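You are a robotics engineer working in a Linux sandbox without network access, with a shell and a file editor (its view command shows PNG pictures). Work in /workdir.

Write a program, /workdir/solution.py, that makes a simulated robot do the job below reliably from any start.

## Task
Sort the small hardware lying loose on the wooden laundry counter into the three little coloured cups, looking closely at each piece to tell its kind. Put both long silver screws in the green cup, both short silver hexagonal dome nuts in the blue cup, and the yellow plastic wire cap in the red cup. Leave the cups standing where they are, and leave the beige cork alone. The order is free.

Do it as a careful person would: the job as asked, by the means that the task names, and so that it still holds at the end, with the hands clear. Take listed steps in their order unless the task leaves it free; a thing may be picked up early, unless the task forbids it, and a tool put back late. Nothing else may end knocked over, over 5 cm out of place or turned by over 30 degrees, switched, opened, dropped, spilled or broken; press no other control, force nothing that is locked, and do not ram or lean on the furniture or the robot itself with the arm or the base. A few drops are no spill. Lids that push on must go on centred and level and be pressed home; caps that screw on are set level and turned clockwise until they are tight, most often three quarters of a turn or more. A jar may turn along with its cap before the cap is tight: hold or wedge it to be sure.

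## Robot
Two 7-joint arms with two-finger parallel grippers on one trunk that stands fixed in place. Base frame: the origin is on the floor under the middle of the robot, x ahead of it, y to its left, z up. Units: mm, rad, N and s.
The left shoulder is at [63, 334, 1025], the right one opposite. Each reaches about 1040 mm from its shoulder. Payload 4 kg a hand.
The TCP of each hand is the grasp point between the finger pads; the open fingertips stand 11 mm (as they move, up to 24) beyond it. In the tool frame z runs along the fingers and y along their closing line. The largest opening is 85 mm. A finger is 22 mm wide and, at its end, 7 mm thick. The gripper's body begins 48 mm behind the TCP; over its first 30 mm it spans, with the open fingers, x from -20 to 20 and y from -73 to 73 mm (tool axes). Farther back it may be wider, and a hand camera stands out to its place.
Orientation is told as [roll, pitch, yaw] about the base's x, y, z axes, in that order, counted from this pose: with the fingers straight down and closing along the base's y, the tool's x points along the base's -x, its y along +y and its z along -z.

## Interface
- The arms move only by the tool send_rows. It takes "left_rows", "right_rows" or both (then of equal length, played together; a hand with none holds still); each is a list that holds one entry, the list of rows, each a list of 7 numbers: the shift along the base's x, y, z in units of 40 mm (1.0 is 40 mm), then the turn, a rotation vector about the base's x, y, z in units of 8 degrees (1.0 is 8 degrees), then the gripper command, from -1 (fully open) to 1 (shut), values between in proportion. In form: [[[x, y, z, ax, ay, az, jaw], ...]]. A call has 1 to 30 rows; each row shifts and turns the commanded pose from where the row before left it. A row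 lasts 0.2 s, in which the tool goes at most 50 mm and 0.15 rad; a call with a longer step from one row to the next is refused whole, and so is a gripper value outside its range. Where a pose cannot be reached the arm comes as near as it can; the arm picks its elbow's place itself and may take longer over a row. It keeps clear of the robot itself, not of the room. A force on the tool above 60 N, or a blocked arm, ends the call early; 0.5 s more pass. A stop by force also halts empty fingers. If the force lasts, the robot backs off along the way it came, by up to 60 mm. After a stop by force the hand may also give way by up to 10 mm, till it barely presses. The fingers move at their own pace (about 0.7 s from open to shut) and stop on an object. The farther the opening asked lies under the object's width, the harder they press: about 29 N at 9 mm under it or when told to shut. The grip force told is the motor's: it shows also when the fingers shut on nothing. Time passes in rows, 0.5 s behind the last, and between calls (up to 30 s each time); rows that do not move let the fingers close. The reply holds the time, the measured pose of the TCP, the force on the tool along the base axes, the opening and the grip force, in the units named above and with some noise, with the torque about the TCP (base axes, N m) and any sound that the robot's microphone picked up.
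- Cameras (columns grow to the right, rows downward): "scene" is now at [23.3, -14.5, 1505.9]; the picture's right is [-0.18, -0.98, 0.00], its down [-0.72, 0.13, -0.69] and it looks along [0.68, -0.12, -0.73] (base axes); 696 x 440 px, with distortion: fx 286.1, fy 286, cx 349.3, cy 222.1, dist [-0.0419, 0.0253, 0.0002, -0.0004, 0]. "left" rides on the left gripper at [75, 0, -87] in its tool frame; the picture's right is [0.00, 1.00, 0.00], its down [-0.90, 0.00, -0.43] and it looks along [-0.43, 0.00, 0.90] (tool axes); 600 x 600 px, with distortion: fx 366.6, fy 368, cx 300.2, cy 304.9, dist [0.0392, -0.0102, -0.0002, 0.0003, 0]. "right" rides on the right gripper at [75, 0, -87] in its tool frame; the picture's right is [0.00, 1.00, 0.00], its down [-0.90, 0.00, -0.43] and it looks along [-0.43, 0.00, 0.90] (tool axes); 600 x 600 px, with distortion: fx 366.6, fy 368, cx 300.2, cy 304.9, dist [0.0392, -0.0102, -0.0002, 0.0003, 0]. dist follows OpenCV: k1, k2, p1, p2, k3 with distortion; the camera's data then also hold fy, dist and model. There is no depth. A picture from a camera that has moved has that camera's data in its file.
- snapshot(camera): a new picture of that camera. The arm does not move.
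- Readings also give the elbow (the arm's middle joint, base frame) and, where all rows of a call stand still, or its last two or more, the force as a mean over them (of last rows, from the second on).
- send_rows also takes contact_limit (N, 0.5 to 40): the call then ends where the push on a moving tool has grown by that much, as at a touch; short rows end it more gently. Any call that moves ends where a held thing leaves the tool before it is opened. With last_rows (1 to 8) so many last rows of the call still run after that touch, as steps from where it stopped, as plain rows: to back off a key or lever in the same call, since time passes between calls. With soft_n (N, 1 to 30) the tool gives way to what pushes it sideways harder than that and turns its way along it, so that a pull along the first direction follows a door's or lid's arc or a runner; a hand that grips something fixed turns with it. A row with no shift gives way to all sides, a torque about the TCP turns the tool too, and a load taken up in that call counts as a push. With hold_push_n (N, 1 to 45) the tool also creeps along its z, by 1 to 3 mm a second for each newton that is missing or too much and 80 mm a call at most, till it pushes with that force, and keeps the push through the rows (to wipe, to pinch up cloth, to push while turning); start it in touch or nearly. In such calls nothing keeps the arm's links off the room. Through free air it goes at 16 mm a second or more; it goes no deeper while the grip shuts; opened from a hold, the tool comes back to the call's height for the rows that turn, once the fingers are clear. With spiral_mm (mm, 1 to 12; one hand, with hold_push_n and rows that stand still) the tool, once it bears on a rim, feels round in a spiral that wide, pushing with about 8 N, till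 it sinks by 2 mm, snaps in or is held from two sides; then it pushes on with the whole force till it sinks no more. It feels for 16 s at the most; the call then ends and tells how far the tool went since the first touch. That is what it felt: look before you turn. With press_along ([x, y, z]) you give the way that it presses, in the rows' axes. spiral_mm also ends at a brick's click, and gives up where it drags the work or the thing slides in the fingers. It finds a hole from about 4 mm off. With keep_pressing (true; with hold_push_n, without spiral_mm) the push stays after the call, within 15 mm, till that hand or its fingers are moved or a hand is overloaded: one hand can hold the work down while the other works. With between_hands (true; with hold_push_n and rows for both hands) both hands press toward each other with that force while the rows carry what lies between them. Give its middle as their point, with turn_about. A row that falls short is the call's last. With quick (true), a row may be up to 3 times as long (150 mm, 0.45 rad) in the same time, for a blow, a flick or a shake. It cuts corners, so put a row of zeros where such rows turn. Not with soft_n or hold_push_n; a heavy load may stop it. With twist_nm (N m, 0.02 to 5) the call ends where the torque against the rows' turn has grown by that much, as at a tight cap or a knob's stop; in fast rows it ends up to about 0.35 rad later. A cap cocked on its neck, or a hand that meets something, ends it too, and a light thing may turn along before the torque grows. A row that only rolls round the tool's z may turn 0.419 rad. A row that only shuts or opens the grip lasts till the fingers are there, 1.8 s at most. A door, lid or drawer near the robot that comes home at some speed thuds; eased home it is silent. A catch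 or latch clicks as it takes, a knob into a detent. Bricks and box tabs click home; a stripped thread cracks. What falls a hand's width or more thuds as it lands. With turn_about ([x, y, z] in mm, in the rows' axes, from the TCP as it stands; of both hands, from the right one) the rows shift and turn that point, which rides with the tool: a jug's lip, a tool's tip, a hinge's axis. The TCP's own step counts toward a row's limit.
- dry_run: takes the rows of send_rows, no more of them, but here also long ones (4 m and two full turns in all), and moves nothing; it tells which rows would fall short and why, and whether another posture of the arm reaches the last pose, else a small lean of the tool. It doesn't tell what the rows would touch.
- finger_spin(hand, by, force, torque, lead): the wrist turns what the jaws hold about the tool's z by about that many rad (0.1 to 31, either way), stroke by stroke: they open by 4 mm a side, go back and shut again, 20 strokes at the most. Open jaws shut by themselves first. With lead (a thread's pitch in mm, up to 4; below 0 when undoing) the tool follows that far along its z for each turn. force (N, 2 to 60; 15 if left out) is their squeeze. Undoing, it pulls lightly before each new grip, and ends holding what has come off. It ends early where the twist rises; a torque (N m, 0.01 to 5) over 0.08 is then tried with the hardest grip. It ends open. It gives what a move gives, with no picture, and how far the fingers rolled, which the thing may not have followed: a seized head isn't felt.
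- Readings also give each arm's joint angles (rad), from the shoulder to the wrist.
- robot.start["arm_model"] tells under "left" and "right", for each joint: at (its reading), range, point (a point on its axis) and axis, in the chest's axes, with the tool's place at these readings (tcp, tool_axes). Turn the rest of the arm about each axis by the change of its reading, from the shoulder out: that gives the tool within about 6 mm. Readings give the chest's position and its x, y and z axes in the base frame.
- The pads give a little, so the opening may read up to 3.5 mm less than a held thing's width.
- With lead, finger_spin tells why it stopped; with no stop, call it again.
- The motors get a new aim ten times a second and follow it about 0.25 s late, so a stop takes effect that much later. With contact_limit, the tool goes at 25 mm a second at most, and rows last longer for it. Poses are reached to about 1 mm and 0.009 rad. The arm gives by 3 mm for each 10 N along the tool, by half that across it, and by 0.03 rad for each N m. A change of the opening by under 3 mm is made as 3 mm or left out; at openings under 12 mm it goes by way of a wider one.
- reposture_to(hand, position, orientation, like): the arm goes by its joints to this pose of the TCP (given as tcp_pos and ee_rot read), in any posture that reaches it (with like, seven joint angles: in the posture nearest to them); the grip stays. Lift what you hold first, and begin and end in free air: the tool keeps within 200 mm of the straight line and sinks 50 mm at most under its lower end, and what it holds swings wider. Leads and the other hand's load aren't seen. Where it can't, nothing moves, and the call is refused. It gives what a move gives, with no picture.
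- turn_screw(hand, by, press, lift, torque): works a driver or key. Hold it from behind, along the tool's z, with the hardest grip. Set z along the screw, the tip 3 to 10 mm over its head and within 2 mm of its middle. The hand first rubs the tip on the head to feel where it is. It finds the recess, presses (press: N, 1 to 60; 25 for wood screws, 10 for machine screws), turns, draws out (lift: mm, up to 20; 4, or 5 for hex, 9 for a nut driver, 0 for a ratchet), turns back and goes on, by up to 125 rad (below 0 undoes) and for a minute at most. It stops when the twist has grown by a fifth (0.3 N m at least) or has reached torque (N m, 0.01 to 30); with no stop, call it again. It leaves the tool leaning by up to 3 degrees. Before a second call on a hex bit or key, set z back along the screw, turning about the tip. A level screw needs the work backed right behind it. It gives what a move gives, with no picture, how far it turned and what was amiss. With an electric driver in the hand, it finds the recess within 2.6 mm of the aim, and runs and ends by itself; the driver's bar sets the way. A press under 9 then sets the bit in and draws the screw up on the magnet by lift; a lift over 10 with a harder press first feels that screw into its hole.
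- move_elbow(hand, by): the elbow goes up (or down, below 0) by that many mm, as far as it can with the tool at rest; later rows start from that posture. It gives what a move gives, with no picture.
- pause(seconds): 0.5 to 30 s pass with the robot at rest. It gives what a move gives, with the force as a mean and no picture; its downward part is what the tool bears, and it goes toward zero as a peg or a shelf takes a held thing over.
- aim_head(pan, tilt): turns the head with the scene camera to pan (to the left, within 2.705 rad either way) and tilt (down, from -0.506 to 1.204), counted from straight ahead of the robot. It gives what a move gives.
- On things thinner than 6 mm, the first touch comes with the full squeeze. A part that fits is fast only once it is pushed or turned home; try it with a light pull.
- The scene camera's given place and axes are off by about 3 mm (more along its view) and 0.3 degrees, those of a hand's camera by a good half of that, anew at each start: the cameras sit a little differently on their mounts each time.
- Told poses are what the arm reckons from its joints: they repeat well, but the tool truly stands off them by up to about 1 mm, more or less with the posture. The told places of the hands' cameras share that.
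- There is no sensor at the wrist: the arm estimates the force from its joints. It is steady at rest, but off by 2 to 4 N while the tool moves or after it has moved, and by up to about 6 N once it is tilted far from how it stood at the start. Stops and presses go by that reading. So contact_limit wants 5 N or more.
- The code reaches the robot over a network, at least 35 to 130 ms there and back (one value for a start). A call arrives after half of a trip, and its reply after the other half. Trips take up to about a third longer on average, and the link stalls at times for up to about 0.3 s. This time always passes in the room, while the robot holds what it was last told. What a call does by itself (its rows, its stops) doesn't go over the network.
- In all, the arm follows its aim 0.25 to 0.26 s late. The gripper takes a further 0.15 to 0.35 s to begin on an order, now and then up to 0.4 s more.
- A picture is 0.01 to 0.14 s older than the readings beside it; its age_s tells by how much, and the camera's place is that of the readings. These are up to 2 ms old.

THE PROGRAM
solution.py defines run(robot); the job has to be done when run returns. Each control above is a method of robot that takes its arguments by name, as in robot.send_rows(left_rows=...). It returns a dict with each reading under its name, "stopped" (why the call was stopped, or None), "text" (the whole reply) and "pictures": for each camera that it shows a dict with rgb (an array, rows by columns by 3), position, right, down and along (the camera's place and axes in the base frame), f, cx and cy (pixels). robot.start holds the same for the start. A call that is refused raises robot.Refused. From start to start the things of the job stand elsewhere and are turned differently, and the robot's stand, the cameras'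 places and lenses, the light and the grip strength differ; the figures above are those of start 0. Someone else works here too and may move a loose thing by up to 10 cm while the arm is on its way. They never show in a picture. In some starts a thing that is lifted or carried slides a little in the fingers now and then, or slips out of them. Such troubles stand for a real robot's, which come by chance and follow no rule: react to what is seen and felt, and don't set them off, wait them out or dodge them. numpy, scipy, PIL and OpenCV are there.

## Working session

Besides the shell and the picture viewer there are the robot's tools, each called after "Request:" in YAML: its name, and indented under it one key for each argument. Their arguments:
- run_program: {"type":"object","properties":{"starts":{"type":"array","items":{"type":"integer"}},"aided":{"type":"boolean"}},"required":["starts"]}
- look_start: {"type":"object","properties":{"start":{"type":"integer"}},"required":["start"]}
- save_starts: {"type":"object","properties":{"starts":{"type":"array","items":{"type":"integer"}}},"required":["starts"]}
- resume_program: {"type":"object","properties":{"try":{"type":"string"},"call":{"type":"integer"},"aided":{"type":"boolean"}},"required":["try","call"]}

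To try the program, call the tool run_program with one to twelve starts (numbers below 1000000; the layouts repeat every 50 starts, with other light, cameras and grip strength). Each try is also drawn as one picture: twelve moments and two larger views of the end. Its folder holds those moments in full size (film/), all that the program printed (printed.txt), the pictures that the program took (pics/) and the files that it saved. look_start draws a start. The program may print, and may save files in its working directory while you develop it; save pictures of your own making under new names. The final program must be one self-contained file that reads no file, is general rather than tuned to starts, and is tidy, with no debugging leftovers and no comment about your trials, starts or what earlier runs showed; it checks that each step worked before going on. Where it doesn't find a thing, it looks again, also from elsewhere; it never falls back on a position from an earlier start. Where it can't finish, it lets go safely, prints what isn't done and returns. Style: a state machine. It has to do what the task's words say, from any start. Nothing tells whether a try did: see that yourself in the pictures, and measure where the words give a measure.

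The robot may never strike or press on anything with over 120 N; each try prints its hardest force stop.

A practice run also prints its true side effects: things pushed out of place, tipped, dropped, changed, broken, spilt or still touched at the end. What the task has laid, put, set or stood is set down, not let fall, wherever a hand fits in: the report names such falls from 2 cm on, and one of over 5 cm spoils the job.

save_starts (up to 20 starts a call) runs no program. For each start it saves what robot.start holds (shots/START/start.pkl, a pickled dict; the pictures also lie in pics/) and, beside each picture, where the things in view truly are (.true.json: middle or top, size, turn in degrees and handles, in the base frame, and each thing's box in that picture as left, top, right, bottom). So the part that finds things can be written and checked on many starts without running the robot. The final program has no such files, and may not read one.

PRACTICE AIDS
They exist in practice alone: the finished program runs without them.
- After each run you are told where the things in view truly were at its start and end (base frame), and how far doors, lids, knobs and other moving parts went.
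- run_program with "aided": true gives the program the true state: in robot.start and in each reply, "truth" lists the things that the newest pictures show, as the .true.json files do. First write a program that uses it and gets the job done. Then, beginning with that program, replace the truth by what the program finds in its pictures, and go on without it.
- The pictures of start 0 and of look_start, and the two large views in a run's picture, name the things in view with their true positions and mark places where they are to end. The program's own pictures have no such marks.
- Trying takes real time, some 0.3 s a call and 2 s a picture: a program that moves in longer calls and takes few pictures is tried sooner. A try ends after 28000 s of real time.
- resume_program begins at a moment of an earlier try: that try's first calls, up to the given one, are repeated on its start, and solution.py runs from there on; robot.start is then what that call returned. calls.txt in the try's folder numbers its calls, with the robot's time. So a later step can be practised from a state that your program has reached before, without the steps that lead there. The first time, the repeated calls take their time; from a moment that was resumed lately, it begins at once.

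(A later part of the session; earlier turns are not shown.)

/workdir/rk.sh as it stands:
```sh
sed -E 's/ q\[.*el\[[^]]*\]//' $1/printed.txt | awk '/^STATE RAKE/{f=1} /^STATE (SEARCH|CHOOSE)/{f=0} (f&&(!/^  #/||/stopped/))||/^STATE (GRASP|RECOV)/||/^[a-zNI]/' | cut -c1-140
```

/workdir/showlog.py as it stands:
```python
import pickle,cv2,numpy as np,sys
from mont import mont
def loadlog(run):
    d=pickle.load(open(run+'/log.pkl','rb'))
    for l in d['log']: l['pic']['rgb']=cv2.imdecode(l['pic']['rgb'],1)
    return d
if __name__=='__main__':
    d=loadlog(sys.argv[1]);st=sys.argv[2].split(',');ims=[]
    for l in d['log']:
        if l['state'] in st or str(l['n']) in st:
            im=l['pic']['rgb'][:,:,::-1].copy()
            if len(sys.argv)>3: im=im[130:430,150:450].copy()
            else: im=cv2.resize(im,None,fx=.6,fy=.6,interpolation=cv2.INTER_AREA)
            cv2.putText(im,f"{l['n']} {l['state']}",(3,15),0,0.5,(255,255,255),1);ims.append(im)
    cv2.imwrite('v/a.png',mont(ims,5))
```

Request:
run_program:
  starts: [52,53,54,56]
  aided: true

```text
start 52: the program ran to its end; ended at 452 s after 256 calls; force stops 0; side effects: none; picture: runs/022_start52/film.png
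truly, at the start (base frame, mm): wood screw middle [581.0, -89.0, 903.0], turned 4.0 degrees; muffin cup middle [664.0, -141.0, 916.0], turned 18.0 degrees; wood screw middle [504.0, -330.0, 903.0], turned 130.0 degrees; cap nut middle [608.0, -390.0, 906.0], turned -178.0 degrees; muffin cup middle [745.0, -47.0, 916.0], turned 169.0 degrees; cap nut middle [514.0, 205.0, 906.0], turned -4.0 degrees; wire cap middle [551.0, -115.0, 911.0], turned -34.0 degrees; muffin cup middle [632.0, 70.0, 916.0], turned -131.0 degrees; cork middle [602.0, 180.0, 915.0], turned 90.0 degrees; empty root soda can middle [560.0, -510.0, 961.0], turned 120.0 degrees; empty lime fizz can middle [560.0, -600.0, 961.0], turned 90.0 degrees; tumble dryer start button middle [484.0, 365.0, 760.0], slid to -0.0 (shut 0.0, open 2.0)
truly, at the end (base frame, mm): muffin cup middle [664.0, -141.0, 916.0], turned 18.0 degrees; cap nut middle [755.0, -40.0, 913.0], turned -142.0 degrees; muffin cup middle [745.0, -47.0, 916.0], turned 170.0 degrees; cap nut middle [744.0, -49.0, 910.0], turned 95.0 degrees; wire cap middle [634.0, 69.0, 915.0], turned -18.0 degrees; muffin cup middle [632.0, 70.0, 916.0], turned -131.0 degrees; cap nut middle [315.0, -600.0, 1155.0], turned -177.0 degrees; felt pad middle [383.0, -600.0, 1283.0], turned 178.0 degrees; shelf pins drawer middle [349.0, -623.0, 1229.0], slid to 0.0 (shut 0.0, open 100.0); nuts drawer middle [349.0, -623.0, 1162.0], slid to 0.0 (shut 0.0, open 100.0); felt pads drawer middle [349.0, -623.0, 1295.0], slid to 0.0 (shut 0.0, open 100.0); bumpers drawer middle [230.0, -623.0, 1162.0], slid to 0.0 (shut 0.0, open 100.0); screws drawer middle [349.0, -623.0, 1362.0], slid to 0.0 (shut 0.0, open 100.0); magnets drawer middle [111.0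, -623.0, 1162.0], slid to 0.0 (shut 0.0, open 100.0); empty root soda can middle [560.0, -510.0, 961.0], turned 120.0 degrees; monday morning slider middle [230.0, -681.0, 999.0], slid to 42.0 (shut 0.0, open 42.0)
truly, parts that move: tumble dryer start button slides from 0 (shut) to 2 (open) mm: -0 at the start, -0 to -0 on the way, -0 at the end; shelf pins drawer slides from 0 (shut) to 100 (open) mm: 0 at the start, 0 to 0 on the way, 0 at the end; nuts drawer slides from 0 (shut) to 100 (open) mm: 0 at the start, 0 to 0 on the way, 0 at the end; felt pads drawer slides from 0 (shut) to 100 (open) mm: 0 at the start, 0 to 0 on the way, 0 at the end; bumpers drawer slides from 0 (shut) to 100 (open) mm: 0 at the start, 0 to 0 on the way, 0 at the end; screws drawer slides from 0 (shut) to 100 (open) mm: 0 at the start, 0 to 0 on the way, 0 at the end; left minus contact slides from 0 (shut) to 4 (open) mm: -0 at the start, -0 to -0 on the way, -0 at the end; right minus contact slides from 0 (shut) to 4 (open) mm: -0 at the start, -0 to -0 on the way, -0 at the end

start 53: the program ran to its end; ended at 475 s after 274 calls; force stops 0; side effects: none; picture: runs/022_start53/film.png
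truly, at the start (base frame, mm): wood screw middle [527.0, -230.0, 903.0], turned -101.0 degrees; muffin cup middle [807.0, -361.0, 916.0], turned -15.0 degrees; wood screw middle [474.0, 5.0, 903.0], turned 63.0 degrees; cap nut middle [718.0, -420.0, 906.0], turned -120.0 degrees; muffin cup middle [823.0, -157.0, 916.0], turned 170.0 degrees; cap nut middle [794.0, 50.0, 906.0], turned 18.0 degrees; wire cap middle [710.0, -150.0, 911.0], turned -66.0 degrees; muffin cup middle [624.0, -91.0, 916.0], turned -80.0 degrees; cork middle [725.0, 180.0, 915.0], turned 90.0 degrees; felt pad middle [315.0, -600.0, 1283.0], turned 177.0 degrees; spare drawer knob middle [264.0, -600.0, 1292.0], turned 175.0 degrees; wire cap middle [196.0, -600.0, 1226.0], turned -179.0 degrees; door bumper middle [196.0, -600.0, 1153.0], turned 178.0 degrees; spare drawer knob middle [196.0, -600.0, 1292.0], turned 177.0 degrees; shelf pins drawer middle [349.0, -622.0, 1229.0], slid to 0.0 (shut 0.0, open 100.0); felt pad middle [349.0, -618.0, 1283.0], turned 179.0 degrees
truly, at the end (base frame, mm): muffin cup middle [807.0, -361.0, 916.0], turned -15.0 degrees; muffin cup middle [823.0, -157.0, 916.0], turned 170.0 degrees; wire cap middle [626.0, -86.0, 909.0], turned 113.0 degrees; muffin cup middle [624.0, -91.0, 916.0], turned -80.0 degrees; cap nut middle [315.0, -600.0, 1155.0], turned -177.0 degrees; felt pad middle [315.0, -600.0, 1283.0], turned 177.0 degrees; felt pad middle [383.0, -600.0, 1283.0], turned 178.0 degrees; shelf pins drawer middle [349.0, -622.0, 1229.0], slid to 0.0 (shut 0.0, open 100.0); felt pad middle [349.0, -618.0, 1283.0], turned 179.0 degrees; nuts drawer middle [349.0, -622.0, 1162.0], slid to 0.0 (shut 0.0, open 100.0); wire caps drawer middle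 [230.0, -622.0, 1229.0], slid to 0.0 (shut 0.0, open 100.0); felt pads drawer middle [349.0, -622.0, 1295.0], slid to 0.0 (shut 0.0, open 100.0); bumpers drawer middle [230.0, -622.0, 1162.0], slid to 0.0 (shut 0.0, open 100.0); screws drawer middle [349.0, -622.0, 1362.0], slid to 0.0 (shut 0.0, open 100.0); magnets drawer middle [112.0, -623.0, 1162.0], slid to 0.0 (shut 0.0, open 100.0); empty root soda can middle [560.0, -510.0, 961.0], turned 120.0 degrees
truly, parts that move: shelf pins drawer slides from 0 (shut) to 100 (open) mm: 0 at the start, 0 to 0 on the way, 0 at the end; wire caps drawer slides from 0 (shut) to 100 (open) mm: 0 at the start, 0 to 0 on the way, 0 at the end; nuts drawer slides from 0 (shut) to 100 (open) mm: 0 at the start, 0 to 0 on the way, 0 at the end; felt pads drawer slides from 0 (shut) to 100 (open) mm: 0 at the start, 0 to 0 on the way, 0 at the end; left minus contact slides from 0 (shut) to 4 (open) mm: -0 at the start, -0 to -0 on the way, -0 at the end; right minus contact slides from 0 (shut) to 4 (open) mm: -0 at the start, -0 to -0 on the way, -0 at the end; peg drawer slides from 0 (shut) to 450 (open) mm: 0 at the start, 0 to 0 on the way, 0 at the end; iron heat dial turns from 0 (shut) to 270 (open) degrees: 0 at the start, 0 to 0 on the way, 0 at the end

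start 54: the program ran to its end; ended at 428 s after 240 calls; force stops 0; side effects: none; picture: runs/022_start54/film.png
truly, at the start (base frame, mm): wood screw middle [474.0, -342.0, 903.0], turned 83.0 degrees; muffin cup middle [596.0, -240.0, 916.0], turned 38.0 degrees; wood screw middle [504.0, -204.0, 903.0], turned 110.0 degrees; cap nut middle [552.0, -89.0, 906.0], turned 59.0 degrees; muffin cup middle [808.0, -175.0, 916.0], turned 149.0 degrees; cap nut middle [479.0, 163.0, 906.0], turned 159.0 degrees; wire cap middle [512.0, 225.0, 911.0], turned -106.0 degrees; muffin cup middle [644.0, -2.0, 916.0], turned 70.0 degrees; cork middle [608.0, 180.0, 915.0], turned 90.0 degrees; cap nut middle [315.0, -600.0, 1155.0], turned -177.0 degrees; felt pad middle [383.0, -600.0, 1283.0], turned 178.0 degrees; nuts drawer middle [349.0, -622.0, 1162.0], slid to 0.0 (shut 0.0, open 100.0); empty root soda can middle [560.0, -510.0, 961.0], turned 120.0 degrees; felt pad middle [315.0, -600.0, 1283.0], turned 177.0 degrees; shelf pins drawer middle [349.0, -622.0, 1229.0], slid to 0.0 (shut 0.0, open 100.0); felt pad middle [349.0, -618.0, 1283.0], turned 179.0 degrees
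truly, at the end (base frame, mm): muffin cup middle [596.0, -240.0, 916.0], turned 38.0 degrees; muffin cup middle [808.0, -174.0, 916.0], turned 149.0 degrees; wire cap middle [641.0, 3.0, 909.0], turned 64.0 degrees; muffin cup middle [644.0, -2.0, 916.0], turned 70.0 degrees; cap nut middle [315.0, -600.0, 1155.0], turned -177.0 degrees; felt pad middle [315.0, -600.0, 1283.0], turned 177.0 degrees; door bumper middle [264.0, -600.0, 1153.0], turned 177.0 degrees; felt pad middle [383.0, -600.0, 1283.0], turned 178.0 degrees; shelf pins drawer middle [349.0, -622.0, 1229.0], slid to 0.0 (shut 0.0, open 100.0); felt pad middle [349.0, -618.0, 1283.0], turned 179.0 degrees; nuts drawer middle [349.0, -622.0, 1162.0], slid to 0.0 (shut 0.0, open 100.0); door bumper middle [196.0, -600.0, 1153.0], turned 178.0 degrees; wire caps drawer middle [230.0, -622.0, 1229.0], slid to 0.0 (shut 0.0, open 100.0); felt pads drawer middle [349.0, -622.0, 1295.0], slid to 0.0 (shut 0.0, open 100.0); bumpers drawer middle [230.0, -622.0, 1162.0], slid to 0.0 (shut 0.0, open 100.0); knobs drawer middle [230.0, -622.0, 1295.0], slid to 0.0 (shut 0.0, open 100.0)
truly, parts that move: nuts drawer slides from 0 (shut) to 100 (open) mm: 0 at the start, 0 to 0 on the way, 0 at the end; shelf pins drawer slides from 0 (shut) to 100 (open) mm: 0 at the start, 0 to 0 on the way, 0 at the end; felt pads drawer slides from 0 (shut) to 100 (open) mm: 0 at the start, 0 to 0 on the way, 0 at the end; wire caps drawer slides from 0 (shut) to 100 (open) mm: 0 at the start, 0 to 0 on the way, 0 at the end; left minus contact slides from 0 (shut) to 4 (open) mm: -0 at the start, -0 to -0 on the way, -0 at the end; right minus contact slides from 0 (shut) to 4 (open) mm: -0 at the start, -0 to -0 on the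 way, -0 at the end; peg drawer slides from 0 (shut) to 450 (open) mm: 0 at the start, 0 to 0 on the way, 0 at the end; iron heat dial turns from 0 (shut) to 270 (open) degrees: 0 at the start, 0 to 0 on the way, 0 at the end

start 56: the program ran to its end; ended at 548 s after 323 calls; force stops 0; side effects: muffin cup was pushed out of place; picture: runs/022_start56/film.png
truly, at the start (base frame, mm): wood screw middle [607.0, -245.0, 903.0], turned 24.0 degrees; muffin cup middle [758.0, -238.0, 916.0], turned 153.0 degrees; wood screw middle [607.0, -153.0, 903.0], turned 117.0 degrees; cap nut middle [705.0, -406.0, 906.0], turned -112.0 degrees; muffin cup middle [827.0, -117.0, 916.0], turned 120.0 degrees; cap nut middle [609.0, 159.0, 906.0], turned 145.0 degrees; wire cap middle [593.0, 77.0, 911.0], turned 116.0 degrees; muffin cup middle [701.0, 45.0, 916.0], turned 119.0 degrees; cork middle [660.0, 238.0, 915.0], turned 90.0 degrees; empty root soda can middle [560.0, -510.0, 961.0], turned 120.0 degrees; nuts drawer middle [349.0, -623.0, 1162.0], slid to 0.0 (shut 0.0, open 100.0); tumble dryer start button middle [484.0, 365.0, 760.0], slid to -0.0 (shut 0.0, open 2.0)
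truly, at the end (base frame, mm): wood screw middle [761.0, -242.0, 912.0], turned 126.0 degrees; muffin cup middle [758.0, -238.0, 916.0], turned 153.0 degrees; wood screw middle [759.0, -236.0, 911.0], turned 94.0 degrees; cap nut middle [794.0, -125.0, 907.0], turned 69.0 degrees; muffin cup middle [827.0, -117.0, 916.0], turned 121.0 degrees; cap nut middle [833.0, -122.0, 910.0], turned 135.0 degrees; wire cap middle [680.0, -7.0, 915.0], turned 88.0 degrees; muffin cup middle [676.0, -5.0, 916.0], turned 120.0 degrees; shelf pins drawer middle [349.0, -623.0, 1229.0], slid to 0.0 (shut 0.0, open 100.0); nuts drawer middle [349.0, -623.0, 1162.0], slid to 0.0 (shut 0.0, open 100.0); magnets drawer middle [111.0, -623.0, 1162.0], slid to 0.0 (shut 0.0, open 100.0); empty root soda can middle [560.0, -510.0, 961.0], turned 120.0 degrees; wednesday morning slider middle [272.0, -681.0, 935.0], slid to 0.0 (shut 0.0, open 42.0); empty lime fizz can middle [560.0, -600.0, 961.0], turned 90.0 degrees; tuesday evening slider middle [170.0, -681.0, 967.0], slid to 0.0 (shut 0.0, open 42.0)
truly, parts that move: nuts drawer slides from 0 (shut) to 100 (open) mm: 0 at the start, 0 to 0 on the way, 0 at the end; tumble dryer start button slides from 0 (shut) to 2 (open) mm: -0 at the start, -0 to -0 on the way, -0 at the end; shelf pins drawer slides from 0 (shut) to 100 (open) mm: 0 at the start, 0 to 0 on the way, 0 at the end; wednesday morning slider slides from 0 (shut) to 42 (open) mm: 0 at the start, 0 to 0 on the way, 0 at the end; left minus contact slides from 0 (shut) to 4 (open) mm: -0 at the start, -0 to -0 on the way, -0 at the end; right minus contact slides from 0 (shut) to 4 (open) mm: -0 at the start, -0 to -0 on the way, -0 at the end; peg drawer slides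 from 0 (shut) to 450 (open) mm: 0 at the start, 0 to 0 on the way, 0 at the end; iron heat dial turns from 0 (shut) to 270 (open) degrees: 0 at the start, 0 to 0 on the way, 0 at the end
```

```bash
cd /workdir && python3 chk.py 'runs/022*' | grep -vE "carry: injected|INJECTED"; for r in runs/022*; do echo $r; bash rk.sh $r | grep -vE "touch|  #|carry: inj|RECOVER"; done
```

```text
== 022_start52 falls [11.1, 17.9, 13.2, 12.6, 18.2] tries 9 search 2 carry 9 setdown 0 norefine 0 areas ['0', '169', '236', '106', '254', '336']
       #194 send t360.4 l [632.5, 69.9, 970.4] w10.7  ['heard: thud']
     in cups [[('screw', 1, 7), ('screw', 6, 12)], [('nut', 12, 13), ('nut', 2, 10)], [('cap', 2, 15)]]
== 022_start53 falls [15.8, 15.6, 17.3, 13.9, 13.7] tries 10 search 3 carry 9 setdown 0 norefine 0 areas ['243', '138', '0', '355', '298', '248']
     grasp: the fingers met something beside the screw
     in cups [[('nut', 10, 11), ('nut', 8, 10)], [('screw', 2, 13), ('screw', 4, 10)], [('cap', 5, 9)]]
== 022_start54 falls [17.6, 17.2, 11.5, 12.6, 13.7] tries 9 search 1 carry 9 setdown 0 norefine 0 areas ['219', '301', '156', '270', '223']
     in cups [[('nut', 11, 14), ('nut', 4, 10)], [('screw', 6, 11), ('screw', 2, 11)], [('cap', 5, 9)]]
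== 022_start56 falls [17.4, 12.7, 14.6, 13.0] tries 7 search 49 carry 7 setdown 0 norefine 0 areas ['238', '105', '240', '441', '242', '249']
     rake: the fingers cannot reach under the blue cup's rim
     rake: the fingers cannot reach under the blue cup's rim
     rake: the fingers cannot reach under the blue cup's rim
     rake: the fingers cannot reach under the blue cup's rim
     rake: the fingers cannot reach under the blue cup's rim
     Not done: 1 of 2 nut(s) not in the blue cup
     NOT FINISHED
     moved 69 RECOVER muffin cup [676.  -5. 916.] 0 by 56.0
     in cups [[('nut', 7, 10)], [('cap', 4, 15)], [('screw', 5, 12), ('screw', 2, 11)]]
runs/022_start52
STATE GRASP 31 nut[514.6 206. ]
INJECTED at [706.4, -33.0, 970.1] 13 of 15
STATE GRASP 50 nut[689.2  -5.3]
INJECTED at [713.0, -28.9, 969.5] 5 of 11
STATE GRASP 69 nut[698.3  10.1]
INJECTED at [721.4, -23.6, 968.2] 3 of 5
STATE RAKE 81 nut[649.5  23.2]
   rake left [648.   22.7] [632.6  68.9] [685.99  35.4  900.7   -1.25   0.09   0.03] [607.   9.] 0.7
STATE GRASP 104 nut[590.    3.4]
INJECTED at [704.8, -35.0, 970.3] 7 of 9
STATE GRASP 125 screw[580.  -89.2]
STATE RAKE 142 nut[700.2 -33.3]
   rake left [701.8 -30.5] [742.3 -48.5] [685.51 -67.02 902.95  -0.42   0.05  -0.24] [721.  12.] 1.1
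STATE GRASP 163 nut[734.3  28.7]
STATE GRASP 187 cap[ 550.4 -114.9]
STATE GRASP 213 screw[ 501.6 -330.2]
STATE GRASP 237 nut[ 607.4 -388.9]
runs/022_start53
STATE GRASP 31 nut[794.1  51.2]
STATE GRASP 55 screw[475.3   4.4]
STATE GRASP 79 cap[ 710.1 -149.3]
INJECTED at [651.6, -109.9, 969.0] 3 of 5
STATE GRASP 98 cap[ 672.5 -145.2]
INJECTED at [651.6, -122.0, 969.1] 6 of 13
STATE GRASP 119 screw[ 526.5 -229.3]
grasp: the fingers met something beside the screw
STATE GRASP 131 nut[ 719.1 -419.5]
INJECTED at [807.1, -190.2, 971.3] 17 of 20
STATE GRASP 150 nut[ 853.3 -244.5]
INJECTED at [824.7, -193.3, 972.0] 3 of 5
STATE GRASP 173 nut[ 845.9 -222.7]
STATE GRASP 201 screw[ 527.1 -229.6]
STATE RAKE 220 stray[ 658.5 -105.4]
   rake right [662.7 -99.6] [624.7 -90.9] [677.5  -61.92 900.    -0.22   0.     0.  ] [ 657. -150.] 0.3
STATE RAKE 232 cap[ 636.3 -134. ]
   rake left [ 636.3 -134.9] [624.7 -90.9] [ 676.5  -130.56  903.3    -1.31    0.16   -0.21] [ 593. -152.] 0.9
STATE GRASP 255 cap[ 572.8 -149.8]
runs/022_start54
STATE GRASP 31 cap[511.8 226.2]
INJECTED at [624.5, 29.5, 971.3] 9 of 11
STATE GRASP 50 nut[479.6 165.4]
STATE GRASP 74 cap[600.9  43.3]
INJECTED at [616.0, 24.0, 970.6] 2 of 5
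STATE GRASP 97 cap[583.8 152. ]
INJECTED at [629.3, 34.2, 969.1] 7 of 9
STATE GRASP 116 nut[553.2 -86.9]
INJECTED at [765.8, -162.4, 970.1] 11 of 13
STATE GRASP 135 nut[ 721.  -137.6]
STATE GRASP 159 screw[ 503.1 -203.3]
STATE GRASP 183 screw[ 474.7 -341.4]
STATE RAKE 200 cap[603.   28.4]
   rake left [604.1  27.1] [644.7  -1.5] [627.11  59.81 900.    -0.61   0.     0.  ] [580.  -8.] 0.0
STATE GRASP 221 cap[565.2 -13.4]
runs/022_start56
STATE GRASP 31 nut[609.9 161.6]
STATE GRASP 57 cap[592.4  76.8]
INJECTED at [659.8, 56.9, 970.0] 3 of 5
STATE GRASP 76 cap[653.6  53.5]
STATE GRASP 102 screw[ 606.6 -152.6]
STATE GRASP 126 screw[ 606.4 -243.6]
STATE GRASP 150 nut[ 707.  -405.5]
INJECTED at [792.3, -139.1, 971.4] 18 of 21
STATE RAKE 166 stray[ 739.  -205.9]
   rake right [ 743.3 -206.7] [ 759.1 -237.1] [ 775.84 -182.55  902.44   -1.09    0.22    0.01] [ 693. -225.] 3.5
STATE GRASP 185 nut[ 676.8 -238.8]
INJECTED at [788.8, -138.1, 972.4] 15 of 19
STATE RAKE 205 stray[ 797.6 -124.7]
   rake left [ 798.6 -123. ] [ 829.4 -115.5] [ 801.77 -163.39  905.9     0.24    0.33   -0.54] [779. -72.] 1008.1
rake: the fingers cannot reach under the blue cup's rim
STATE RAKE 215 stray[ 797.3 -125.3]
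   rake left [ 797.6 -122.6] [ 829.4 -115.5] [ 800.12 -163.09  905.9     0.22    0.32   -0.54] [779. -72.] 1007.5
rake: the fingers cannot reach under the blue cup's rim
STATE RAKE 225 stray[ 797.1 -125.4]
   rake left [ 798.  -122.9] [ 829.4 -115.5] [ 800.97 -163.33  905.9     0.23    0.33   -0.54] [779. -72.] 1007.7
rake: the fingers cannot reach under the blue cup's rim
STATE RAKE 235 stray[ 797.6 -125.2]
   rake left [ 798.4 -124. ] [ 829.4 -115.5] [ 802.84 -164.31  905.9     0.27    0.35   -0.53] [778. -74.] 1007.8
rake: the fingers cannot reach under the blue cup's rim
STATE RAKE 245 stray[ 797.4 -125.2]
   rake left [ 799.1 -123.6] [ 829.4 -115.5] [ 803.25 -163.95  905.9     0.26    0.34   -0.53] [779. -73.] 1008.4
rake: the fingers cannot reach under the blue cup's rim
Not done: 1 of 2 nut(s) not in the blue cup
```

```bash
cd /workdir && ls && wc -l src/*.py && cat build.sh && cat src/1_head.py src/2_arms.py
```

```text
__pycache__
build.sh
cache
cantest.py
canview.py
chk.py
cupdbg.py
cupdbg2.py
cupdbg3.py
cupdbg4.py
ev0.py
ev1.py
ev10.py
ev11.py
ev12.py
ev13.py
ev2.py
ev3.py
ev4.py
ev5.py
ev6.py
ev7.py
ev8.py
ev9.py
evall.sh
evlib.py
fing.py
fing2.py
geo.py
kin.py
lidtest.py
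mont.py
old
pics
rk.sh
runs
shots
showdet.py
showlog.py
showobs.py
solution.py
src
start0
straytest.py
strayview.py
t1.py
t2.py
t3.py
tr.py
trace.py
v
  165 src/1_head.py
   77 src/2_arms.py
  305 src/3_sight.py
  252 src/4_room.py
  423 src/5_job.py
   60 src/9_dev.py
 1282 total
cd /workdir/src
cat 1_head.py <(printf '\n\n') 2_arms.py 3_sight.py 4_room.py 5_job.py 9_dev.py | cat -s > /dev/null
python3 - "$1" <<'P'
import sys,re
final=sys.argv[1]=='final'
parts=[open(f).read().strip('\n') for f in ['1_head.py','2_arms.py','3_sight.py','4_room.py','5_job.py']+([] if final else ['9_dev.py'])]
s='\n\n\n'.join(parts)+'\n'
if final: s=''.join(l for l in s.splitlines(True) if not l.rstrip().endswith('# DEV'))
open('../solution.py','w').write(s)
P
cd ..; python3 -c "import solution"; wc -l solution.py
"""Sort two screws, two dome nuts and a wire cap from the counter into three coloured cups.

Lengths are in mm and angles in rad, in the robot's base frame. A hand's pose is the vector
[x, y, z, heading, lean x, lean y]: the point between the fingertips, the direction in which
the hand's camera stands out, and how far the fingers point away from straight down.
"""
from dataclasses import dataclass
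from enum import Enum, auto
from itertools import product

import cv2
import numpy as np
from scipy.spatial.transform import Rotation


@dataclass(frozen=True)
class Kind:
    """A kind of hardware: where it belongs, its size and how it is gripped."""
    cup: str
    count: int
    length: float
    width: float
    height: float
    opening: float      # of the fingers on the way down
    held: tuple         # range of openings that mean it is well in the fingers
    tip_gap: float      # fingertips above the counter when they shut
    roll: float         # sideways lean that a grip tolerates well
    spacing: float      # between two of them when they are let go, so that they do not stack


KINDS = {
    "screw": Kind("green", 2, 37, 9, 7, 22, (2.0, 10.5), 0.6, 0.10, 0),
    "nut": Kind("blue", 2, 18, 18, 13, 31, (9.0, 21.0), 2.0, 0.16, 9),
    "cap": Kind("red", 1, 16, 14, 22, 29, (8.0, 24.0), 2.5, 0.16, 0),
}
CUPS = ("green", "blue", "red")

# The counter and what is on it; heights are counted from the counter's top.
TOP, TOP_THICKNESS = 900.0, 40.0
CUP_HEIGHT, CUP_FLOOR = 31.0, 4.0
CUP_RADIUS, CUP_FOOT = 33.0, 19.0
CUP_ROOM, CUP_FLARE = 14.0, 0.4         # safely free radius on its floor, and its growth with height
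TIGHT = 54.0                            # nearer to a cup's middle, a piece leaves no room for a good grip
CORK_HEIGHT, CORK_RADIUS, CORK_FOOT = 30.0, 8.8, 11.0
CAN_HEIGHT = 121.0
LOW, TALL = 30.0, 130.0                 # small things; bulky things such as cans
SIDE_GAP, SIDE_HEIGHT = 30.0, 230.0     # the laundry basket and the wall beside the counter
SHELF_DEPTH, SHELF_HEIGHT = 230.0, 235.0    # what hangs from the back wall
CABINET, CABINET_HEIGHT = np.array([-35.0, 145.0]), 220.0    # drawers on the right wall, from the near corner
TRACE = 30.0                            # square mm in a cup that are too little to be a piece
CARRY, TRAVEL = 43.0, 145.0             # fingertips over the small things; over all things

# The robot.
HANDS = ("left", "right")
SHOULDER = {"left": np.array([60.0, 330.0, 1025.0]), "right": np.array([60.0, -330.0, 1025.0])}
PARKED = {"left": np.array([310.0, 400.0, 1190.0, 0, 0, 0]),
          "right": np.array([310.0, -350.0, 1190.0, 0, 0, 0])}
GATE = {"left": np.array([460.0, 150.0, 1170.0, 0, 0.1, 0]),      # on the way from there
        "right": np.array([460.0, -280.0, 1170.0, 0, 0.1, 0])}
TIP = 24.0                              # nearly shut fingertips beyond the TCP
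WRIST = 333.5                           # wrist joint behind the fingertips
FOREARM = 85.0                          # its half width
REACH = 724.0                           # shoulder to wrist joint, short of a straight arm
WIDE, EMPTY = 85.0, 2.0                 # openings of the fingers
HANDOVER = 60.0                         # the cost of a release above which the other hand takes over
LENS = np.array([75.0, 0.0, -87.0 - TIP])
LENS_AXES = np.array([[0, 1, 0], [-0.9026, 0, -0.4305], [-0.4305, 0, 0.9026]])
DOWN = np.diag([1.0, -1.0, -1.0])


@dataclass(eq=False)
class Thing:
    """Something seen on the counter; axis is the direction that the fingers should lie along."""
    name: str
    xy: np.ndarray
    axis: float = 0.0
    period: float = 0.0     # the grip may be turned by multiples of this; 0 for any turn
    quality: float = 1.0
    dbg: tuple = ()  # DEV


@dataclass
class Contents:
    """What lies in a cup: the area that it takes up, and its middle from the cup's."""
    area: float
    middle: np.ndarray


class Hindered(Exception):
    """A step did not go as planned."""


def unit(angle):
    return np.stack([np.cos(angle), np.sin(angle)], axis=-1)


def bearing(vector):
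    return np.arctan2(vector[..., 1], vector[..., 0])


def norm(vector):
    return np.linalg.norm(vector, axis=-1)


def wrap(angle, period=2 * np.pi):
    return (angle + period / 2) % period - period / 2


def nearest(things, xy, within):
    near = [thing for thing in things if norm(thing.xy - xy) < within]
    return min(near, key=lambda thing: norm(thing.xy - xy), default=None)


def excess(value, limit, scale):
    """A cost that is zero up to a limit and grows with the square of what lies beyond."""
    return (np.maximum(value - limit, 0) / scale) ** 2


def combinations(*choices):
    """One array per list of choices; together they run through every combination."""
    return [mesh.ravel() for mesh in np.meshgrid(*choices, indexing="ij")]


def grid(low, high, step):
    spans = [np.arange(a, b + step / 2, step) for a, b in zip(low, high)]
    return np.stack(np.meshgrid(*spans, indexing="ij"), axis=-1)


def axes(poses):
    """The tool's axes, as columns, for one pose or many."""
    poses = np.asarray(poses, float)
    flat = poses.reshape(-1, 6)
    zero = np.zeros(len(flat))
    lean = Rotation.from_rotvec(np.c_[flat[:, 5], -flat[:, 4], zero])
    turn = Rotation.from_rotvec(np.c_[zero, zero, flat[:, 3]])
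    return ((lean * turn).as_matrix() @ DOWN).reshape(poses.shape[:-1] + (3, 3))


def carried(poses, points):
    """Where points that ride with the tool lie at these poses."""
    return np.asarray(poses)[..., None, :3] + points @ np.swapaxes(axes(poses), -1, -2)


def shifted(pose, x=0.0, y=0.0, z=0.0):
    return pose + np.array([x, y, z, 0, 0, 0])


def withdrawn(poses, height):
    """The poses, drawn back along the fingers until they are so much higher."""
    poses = np.array(poses, float)
    along = axes(poses)[..., 2]
    poses[..., :3] += along * height / along[..., 2:]
    return poses


def at_height(poses, points, height):
    """The poses, shifted so that the lowest of the tool's points is this high over the counter."""
    poses = np.array(poses, float)
    poses[..., 2] += TOP + height - carried(poses, points)[..., 2].min(axis=-1)
    return poses


def loosened(width):
    """The opening that lets a piece of this width go, and no more."""
    return max(width + 4.5, 13.0)
class Arms:
    """Moves the hands along straight lines and keeps the latest readings."""

    def __init__(self, robot):
        self.robot = robot
        self.now = robot.start
        self.asked = {hand: WIDE for hand in HANDS}
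        self.aim = {hand: None for hand in HANDS}   # the commanded pose, where the hand is held off it
        self.twist_sign = {hand: np.sign(robot.start["arm_model"][hand]["axis"][6][2]) for hand in HANDS}

    def pose(self, hand):
        tool = Rotation.from_euler("xyz", self.now[hand + "_ee_rot"]).as_matrix() @ np.diag([-1, 1, -1])
        along = tool[:, 2]
        lean = unit(bearing(along)) * np.arctan2(norm(along[:2]), -along[2])
        upright = Rotation.from_rotvec([-lean[1], lean[0], 0]).apply(tool[:, 0])
        tip = self.now[hand + "_tcp_pos"] + TIP * along
        # The last joint is mid-range with the camera away from the shoulder; it tells the full turns.
        rough = bearing(tip - SHOULDER[hand]) + self.twist_sign[hand] * self.now[hand + "_joint angles"][6]
        return np.r_[tip, rough + wrap(bearing(upright) - rough), lean]

    def opening(self, hand):
        return self.now[hand + "_gripper_width"]

    def rows(self, hand, waypoints, step):
        """Rows for send_rows that lead from the hand's pose through the waypoints."""
        poses = [self.pose(hand) if self.aim[hand] is None else self.aim[hand]]
        self.aim[hand] = None
        for goal in waypoints:
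            change = goal - poses[-1]
            count = max(norm(change[:3]) / step, (abs(change[3]) + norm(change[4:])) / 0.14, 1)
            poses.extend(np.linspace(poses[-1], goal, int(np.ceil(count)) + 1)[1:])
        tools = axes(poses)
        shifts = np.diff(np.array(poses)[:, :3] - TIP * tools[:, :, 2], axis=0) / 40
        turns = Rotation.from_matrix(tools[1:] @ tools[:-1].transpose(0, 2, 1)).as_rotvec()
        jaw = np.full(len(shifts), 1 - 2 * self.asked[hand] / WIDE)
        return np.c_[shifts, turns / np.radians(8), jaw].tolist()

    def send(self, hand, rows, **options):
        """Plays the rows; returns why they were stopped, if they were."""
        for first in range(0, len(rows), 30):
            self.now = self.robot.send_rows(**{hand + "_rows": [rows[first:first + 30]]}, **options)
            if self.now["stopped"]:
                return self.now["stopped"]
        return None

    def move(self, hand, *waypoints, opening=None, step=42.0, **options):
        """Moves through free air, and checks that the hand arrived."""
        if opening is not None:
            self.asked[hand] = opening
        stopped = self.send(hand, self.rows(hand, waypoints, step), **options)
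        miss = self.pose(hand) - waypoints[-1]
        if stopped or norm(miss[:3]) > 5 or norm(miss[3:]) > 0.06:
            raise Hindered(stopped or f"the {hand} hand fell {norm(miss[:3]):.0f} mm short")

    def fold(self, hand):
        """Goes to the parking place by the joints, into the posture with the elbow up."""
        place = PARKED[hand][:3] + [0, 0, TIP]
        swing = self.twist_sign[hand] * bearing(place - SHOULDER[hand])
        self.now = self.robot.reposture_to(hand=hand, position=place.tolist(), orientation=[0, 0, np.pi],
                                           like=[swing, -0.1, 0, 1.42, 0, 1.82, -swing])
        if self.now["stopped"]:
            raise Hindered(self.now["stopped"])

    def feel(self, hand, goal, step):
        """Moves gently towards the goal; returns whether a touch ended the move."""
        stopped = self.send(hand, self.rows(hand, [goal], step), contact_limit=5.5)
        if not stopped and norm(self.pose(hand)[:3] - goal[:3]) > 1.5:
            self.aim[hand] = goal
        return bool(stopped)

    def grip(self, hand, opening):
        """Drives the fingers to this opening with the hand at rest; returns the opening reached."""
        self.asked[hand] = opening
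        self.send(hand, [[0, 0, 0, 0, 0, 0, 1 - 2 * opening / WIDE]])
        return self.opening(hand)
```

```bash
cd /workdir && cat src/4_room.py
```

```text
class Room:
    """What is known of the counter: its edges, the things on it and the space that they take."""
    CELL = 2.0

    def __init__(self, low, high):
        self.low, self.high = low, high     # corners of the top: front right, back left
        self.cells = grid(low - 150, high + 150, self.CELL)
        # What views have shown of each cell: on the counter's top, and at the height of a can's lid.
        self.seen, self.bare, self.lidded, self.airy = np.zeros((4, *self.cells.shape[:2]), bool)
        self.things = []

    def named(self, *names):
        return [thing for thing in self.things if thing.name in names]

    def cup(self, colour):
        return next(iter(self.named(colour)), None)

    def forget(self, thing):
        self.things = [other for other in self.things if other is not thing]

    def clear(self, xy, radius):
        """Takes the place of a piece that is about to be moved for free."""
        self.forget(nearest(self.named(*KINDS), xy, radius))
        self.bare |= norm(self.cells - xy) < radius

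    def inset(self, xy):
        """How far places lie inside the counter's edges."""
        return np.minimum(xy - self.low, self.high - xy).min(axis=-1)

    def off_cabinet(self, xy):
        return norm(np.maximum(xy - self.low - CABINET, 0))

    def absorb(self, view):
        """Brings up to date what is believed about the part of the counter that a view shows."""
        self.things = [old for old in self.things if old.name == "cork" or not view.shows_bare(old.xy)]
        for new in view.things:
            if new.name in CUPS:
                same = self.named(new.name)
                if same and new.quality < same[0].quality and not 6 < norm(new.xy - same[0].xy) < 150:
                    continue
            else:
                rivals = self.named(*KINDS) if new.name in KINDS else self.named(new.name)
                same = [old for old in rivals if norm(old.xy - new.xy) < 12 and old not in view.things]
            self.things = [old for old in self.things if old not in same] + [new]
        self.seen |= view.read(view.top, self.cells)
        self.bare |= view.read(view.bare, self.cells)
        behind = view.lifted(self.cells, CAN_HEIGHT, view.LEVEL)
        self.lidded |= view.read(view.lids, behind)
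        self.airy |= view.read(view.bare, behind)

    def off(self, thing):
        """How far each cell lies from a piece or the cork."""
        kind = KINDS.get(thing.name)
        radius, half = (kind.width / 2, (kind.length - kind.width) / 2) if kind else (CORK_FOOT, 0)
        offset = self.cells - thing.xy
        along = np.clip(offset @ unit(thing.axis), -half, half)
        return norm(offset - along[..., None] * unit(thing.axis)) - radius

    def obstacles(self, without):
        """Layers of obstacles other than the cups: their height, and each cell's distance from them."""
        clutter = self.seen & ~self.bare & (self.inset(self.cells) > 10)
        for cup in self.named(*CUPS):
            clutter &= norm(self.cells - cup.xy) > CUP_RADIUS + 6
        small = self.named(*KINDS, "cork")
        for thing in small:
            clutter &= self.off(thing) > 6
        tall = morph(clutter & grown(morph(clutter, cv2.MORPH_OPEN, 7), 15), cv2.MORPH_CLOSE, 12)
        tall |= grown(morph(self.lidded & ~self.airy, cv2.MORPH_OPEN, 3), 5)    # a can's side may look like wood
        low = morph(clutter, cv2.MORPH_OPEN, 1)
        for thing in small:
            if thing is not without:
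                low |= self.off(thing) < 0
        y = self.cells[..., 1]
        sides = (y < self.low[1] - SIDE_GAP) | (y > self.high[1] + SIDE_GAP)
        return [(height, self.CELL * np.minimum(cv2.distanceTransform(np.uint8(~mask), cv2.DIST_L2, 5), 500))
                for height, mask in ((LOW, low), (TALL, tall), (SIDE_HEIGHT, sides))]


def hand_balls(opening):
    """Balls (x, y, z from the fingertips, and radius) that cover the hand and its cameras."""
    half = opening / 2
    side = [(7, half + 3, -4, 5), (-7, half + 3, -4, 5), (5, half + 6, -16, 8), (-5, half + 6, -16, 8),
            (0, half + 7, -32, 13), (0, half + 10, -52, 17), (0, half / 2 + 28, -74, 20),
            (0, half / 4 + 43, -98, 20), (0, 48, -118, 20), (62, 25, -175, 26)]
    middle = [(0, 0, -125, 40), (0, 0, -170, 46), (0, 0, -220, 46), (0, 0, -270, 46),
              (0, 0, -WRIST, 55), (78, 0, -124, 25)]
    return np.array(side + [(x, -y, z, r) for x, y, z, r in side] + middle, float)


def finger_corners(opening):
    """Outer corners of the fingers' ends, from the fingertips."""
    ups = (0, 4, 8, 11, 15, 19, 24, 33, 44)
    outs = opening / 2 + np.interp(ups, (0, 11, 22, 33, 44), (7, 13, 13, 14, 18))
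    return np.array([(x, side * out, -up) for up, out in zip(ups, outs) for x in (-11, 11) for side in (-1, 1)])


def cheapest(poses, cost):
    return poses[np.argmin(cost)], cost.min()


class Planner:
    """Chooses a hand's poses by cost: within reach, clear of obstacles, leaning no more than needed."""
    RISKY, IMPOSSIBLE = 150.0, 1000.0

    def __init__(self, room, hand, without=None):
        self.room, self.hand = room, hand
        self.layers = room.obstacles(without)
        self.cups = [cup for cup in room.named(*CUPS) if cup is not without]

    def outward(self, xy):
        return bearing(xy - SHOULDER[self.hand][:2])

    def clearance(self, poses, opening):
        """The least gap between the hand at each pose and the obstacles."""
        balls = hand_balls(opening)
        centres = carried(poses, balls[:, :3])
        places, heights = centres[..., :2], centres[..., 2] - TOP
        index = np.rint((places - self.room.cells[0, 0]) / Room.CELL).astype(int)
        rows, columns = np.moveaxis(np.clip(index, 0, np.array(self.room.seen.shape) - 1), -1, 0)
        gaps = [(distance[rows, columns], heights - height) for height, distance in self.layers]
        gaps.append((self.room.high[0] - SHELF_DEPTH - places[..., 0], SHELF_HEIGHT - heights))
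        gaps.append((self.room.off_cabinet(places), CABINET_HEIGHT - heights))
        walls = np.interp(heights, (0, CUP_HEIGHT), (CUP_FOOT + 2, CUP_RADIUS + 1))
        gaps += [(norm(places - cup.xy) - walls, heights - CUP_HEIGHT) for cup in self.cups]
        return (np.min([np.hypot(*np.maximum(gap, 0)) for gap in gaps], axis=0) - balls[:, 3]).min(axis=-1)

    def cost(self, poses, opening):
        """What speaks against each pose, for the arm and for the things around."""
        wrists = poses[..., :3] - WRIST * axes(poses)[..., 2]
        outward = self.outward(poses[..., :2])
        twist = np.abs(poses[..., 3] - outward)
        inward = -np.sum(poses[..., 4:] * unit(outward), axis=-1)
        other = PARKED["left" if self.hand == "right" else "right"]
        apart = np.minimum(norm(poses[..., :2] - other[:2]), norm(wrists[..., :2] - other[:2]))
        barred = (norm(wrists - SHOULDER[self.hand]) > REACH) | (twist > 2.1) | (inward > 0.2) | (apart < 250)
        arm = np.linspace(SHOULDER[self.hand][:2], wrists[..., :2], 10)[4:]
        gap = np.minimum(self.clearance(poses, opening), self.room.off_cabinet(arm).min(axis=0) - FOREARM)
        return self.IMPOSSIBLE * barred + excess(16, gap, 6) + excess(3, gap, 1) + 0.2 * twist ** 2

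    def view(self, xy, aside):
        """A pose that has a place well in the picture, from above it or so far aside; and its cost."""
        pitch, roll, back = combinations(np.arange(0, 0.81, 0.05), np.arange(-0.4, 0.41, 0.1),
                                         np.arange(0, 241, 15))
        zero = np.zeros(len(pitch))
        poses = np.c_[zero, zero, zero + TOP + TRAVEL, zero, pitch, roll]
        eye = np.clip(xy + aside, self.room.low + 20, self.room.high)
        poses[:, :2] = eye - back[:, None] * unit(self.outward(eye)) - carried(poses, LENS[None])[:, 0, :2]
        rays = ((np.r_[xy, TOP] - carried(poses, LENS[None])) @ axes(poses) @ LENS_AXES.T)[:, 0]
        slant = np.abs(rays[:, :2] / rays[:, 2:] + [0, 0.15])
        return cheapest(poses, self.cost(poses, WIDE) + excess(slant, [0.45, 0.3], 0.1).sum(axis=1)
                        + 8 * (pitch - 0.25) ** 2 + 12 * roll ** 2 + back / 30)

    def raised(self, pose, opening):
        """A pose at travel height from which a straight line leads down to this one."""
        back, side = combinations(np.arange(0, 151, 10), np.arange(-60, 61, 20))
        outward = self.outward(pose[:2])
        poses = np.tile(pose, (len(back), 1))
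        poses[:, :2] += side[:, None] * unit(outward + np.pi / 2) - back[:, None] * unit(outward)
        poses[:, 2] = max(pose[2], TOP + TRAVEL)
        ways = np.linspace(pose, poses, 6)[1:]
        return cheapest(poses, self.cost(ways, opening).sum(axis=0) + np.hypot(back, side) / 50)[0]

    def grasp(self, piece, bias, failed):
        """The pose in which the fingers touch the counter on both sides of a piece; and its cost.

        The middle of the fingers should come to stand past the piece by the bias. Headings that
        have failed before are avoided.
        """
        kind = KINDS[piece.name]
        outward = self.outward(piece.xy)
        headings = outward + wrap(piece.axis - outward + np.arange(0, 6.28, piece.period or np.pi / 9))
        heading, pitch, roll, past = combinations(headings[np.abs(headings - outward) < 2.1],
                                                  np.arange(-10, 11) * 0.06, np.arange(-6, 7) * 0.05,
                                                  np.arange(-3, 4) * 2.0)
        lowest, slack = 0, 0    # where along the heading the fingers should come lowest; a poor bite's cost
        if piece.name == "screw":       # the shank lies highest next to the head, and sinks towards the tip
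            ahead = np.cos(heading - piece.axis)
            past, lowest = 2.5 * ahead, 13 * ahead
            slack = excess(1.6, np.clip(3.9 - 22 * pitch * ahead, 2.4, 3.9) - 9.4 * np.abs(roll), 0.25)
        lean = pitch[:, None] * unit(heading) + roll[:, None] * unit(heading + np.pi / 2)
        poses = np.c_[piece.xy + past[:, None] * unit(heading), np.zeros(len(heading)), heading, lean]
        poses = at_height(poses, finger_corners(kind.opening)[:4], 0)
        under = 11 * np.abs(pitch) + (lowest - past) * pitch    # the gap that a leaning finger leaves there
        cost = (self.cost(poses, kind.opening) + self.cost(withdrawn(poses, CARRY), kind.opening)
                + (pitch / 0.25) ** 2 + (roll / kind.roll) ** 2 + (roll / kind.roll / 1.5) ** 4
                + (under / 2.5) ** 2 + ((past - bias) / 6) ** 2 + slack)
        return cheapest(poses, cost + sum(4.0 * (np.abs(wrap(heading - old)) < 0.4) for old in failed))

    def rake(self, piece, cup):
        """The two ends of a stroke past a cup by which shut fingers push a piece away; and its cost."""
        xy = piece.xy
        outward, radius, away = self.outward(xy), norm(xy - cup.xy), bearing(xy - cup.xy)
        way, flip, pitch, roll = combinations((-1, 1), (0, np.pi), np.arange(-12, 5) * 0.048, np.arange(-6, 7) * 0.1)
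        along = way[:, None] * unit(away + np.pi / 2)
        clear = CUP_RADIUS + 12 - 27 * pitch        # of the rim, for the middle of the fingers
        past = np.clip(clear - radius, 0, 6.5)
        poses = np.c_[xy + past[:, None] * unit(away), np.zeros(len(way)), outward + wrap(away + flip - outward),
                      roll[:, None] * along - pitch[:, None] * unit(away)]
        poses = at_height(poses, finger_corners(0)[:4], 0)
        length = np.sqrt(max(76 ** 2 - radius ** 2, 900))
        start, end, beyond = (poses + np.pad(far * along, ((0, 0), (0, 4))) for far in (-40, length - 15, length + 15))
        under = 11 * np.abs(pitch) + past * pitch + 14 * np.maximum(roll, 0)    # the gap at the leading edge
        wedging = way * np.sin(2 * (piece.axis - away)) * (piece.period > 0)    # meet a screw's outer end first
        cost = (self.cost(np.array([withdrawn(start, CARRY), start, poses, end, beyond]), 0).sum(axis=0)
                + excess(clear - radius - past, 0, 2) + (under / 2) ** 2 + (roll / 0.3) ** 2
                + excess(60, self.room.inset(beyond[:, :2]), 10) + 2 * wedging)
        return cheapest(np.stack([start, end], axis=1), cost)

    def release(self, cup, kind, load, opening, contents):
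        """The deepest pose that keeps the fingers and their load off a cup's wall; and its cost."""
        outward = self.outward(cup.xy)
        turn, lean, ahead = combinations(np.arange(-6, 7) * np.pi / 12, np.arange(0, 0.86, 0.04),
                                         np.arange(-9, 13, 1.5))
        poses = np.c_[cup.xy + ahead[:, None] * unit(outward), np.zeros(len(turn)),
                      outward + turn, lean[:, None] * unit(outward)]
        points = np.r_[load, finger_corners(opening)]
        places = carried(poses, points)
        wall = CUP_FLOOR + (norm(places[..., :2] - cup.xy) - CUP_ROOM) / CUP_FLARE
        taken = contents.area > TRACE
        lowest = np.clip(wall, CUP_FLOOR + taken * kind.height + 1.5, CUP_HEIGHT + 3)
        poses[:, 2] = TOP + (lowest - places[..., 2]).max(axis=1)
        middle = carried(poses, load).mean(axis=1) - np.r_[cup.xy, TOP + CUP_FLOOR]
        crowded = excess(kind.spacing / (2 - taken), norm(middle[:, :2] - taken * contents.middle), 5)
        cost = (self.cost(poses, opening) + self.cost(at_height(poses, points, CARRY), opening)
                + (middle[:, 2] / 10) ** 2 + excess(middle[:, 2], 17, 2) + excess(norm(middle[:, :2]), 5, 3)
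                + (lean / 0.45) ** 2 + (lean / 0.6) ** 4 + crowded)
        return cheapest(poses, cost)

    def rest(self, gripped, opening):
        """A pose like the one of a grip, at a free place on the counter that both hands reach."""
        middle = np.array([self.room.low[0] + 130, 0])
        x, y, turn = combinations(np.arange(-70, 151, 20), np.arange(-200, 201, 20), np.arange(-4, 5) * 0.3)
        lean = norm(gripped[4:]) * unit(bearing(gripped[4:]) + turn)
        poses = np.c_[middle + np.c_[x, y], np.full(len(x), gripped[2]), gripped[3] + turn, lean]
        roomy = excess(35, self.clearance(poses, opening), 10)
        return cheapest(poses, self.cost(poses, opening) + roomy + np.hypot(x, y) / 50 + np.abs(turn))[0]

    def route(self, start, goal, opening, shun):
        """Waypoints for a low carry that keeps from the counter's edge and passes beside the things to shun."""
        part, side, turned, up = combinations((0.25, 0.5, 0.75), np.arange(-160, 161, 20),
                                              (0, 0.25, 0.5, 0.75, 1), (0, TRAVEL - CARRY))
        vias = start + (goal - start) * np.c_[part, part, part, turned, part, part]
        vias[:, :3] += np.c_[side[:, None] * unit(bearing(goal[:2] - start[:2]) + np.pi / 2), up]
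        ways = np.r_[np.linspace(start, vias, 16)[1:], np.linspace(vias, goal, 16)[:-1]]
        cost = self.cost(ways, opening)
        cost = cost.max(axis=0) + cost.mean(axis=0) + excess(70, self.room.inset(ways[..., :2]), 15).mean(axis=0)
        for thing in shun:
            room = 35 + (CUP_RADIUS if thing.name in CUPS else CORK_FOOT)
            cost += excess(room, norm(ways[..., :2] - thing.xy).min(axis=0), 15)
        return cheapest(vias, cost + np.abs(side) / 60 + np.abs(turned - part) + up / 8)[0], goal
```

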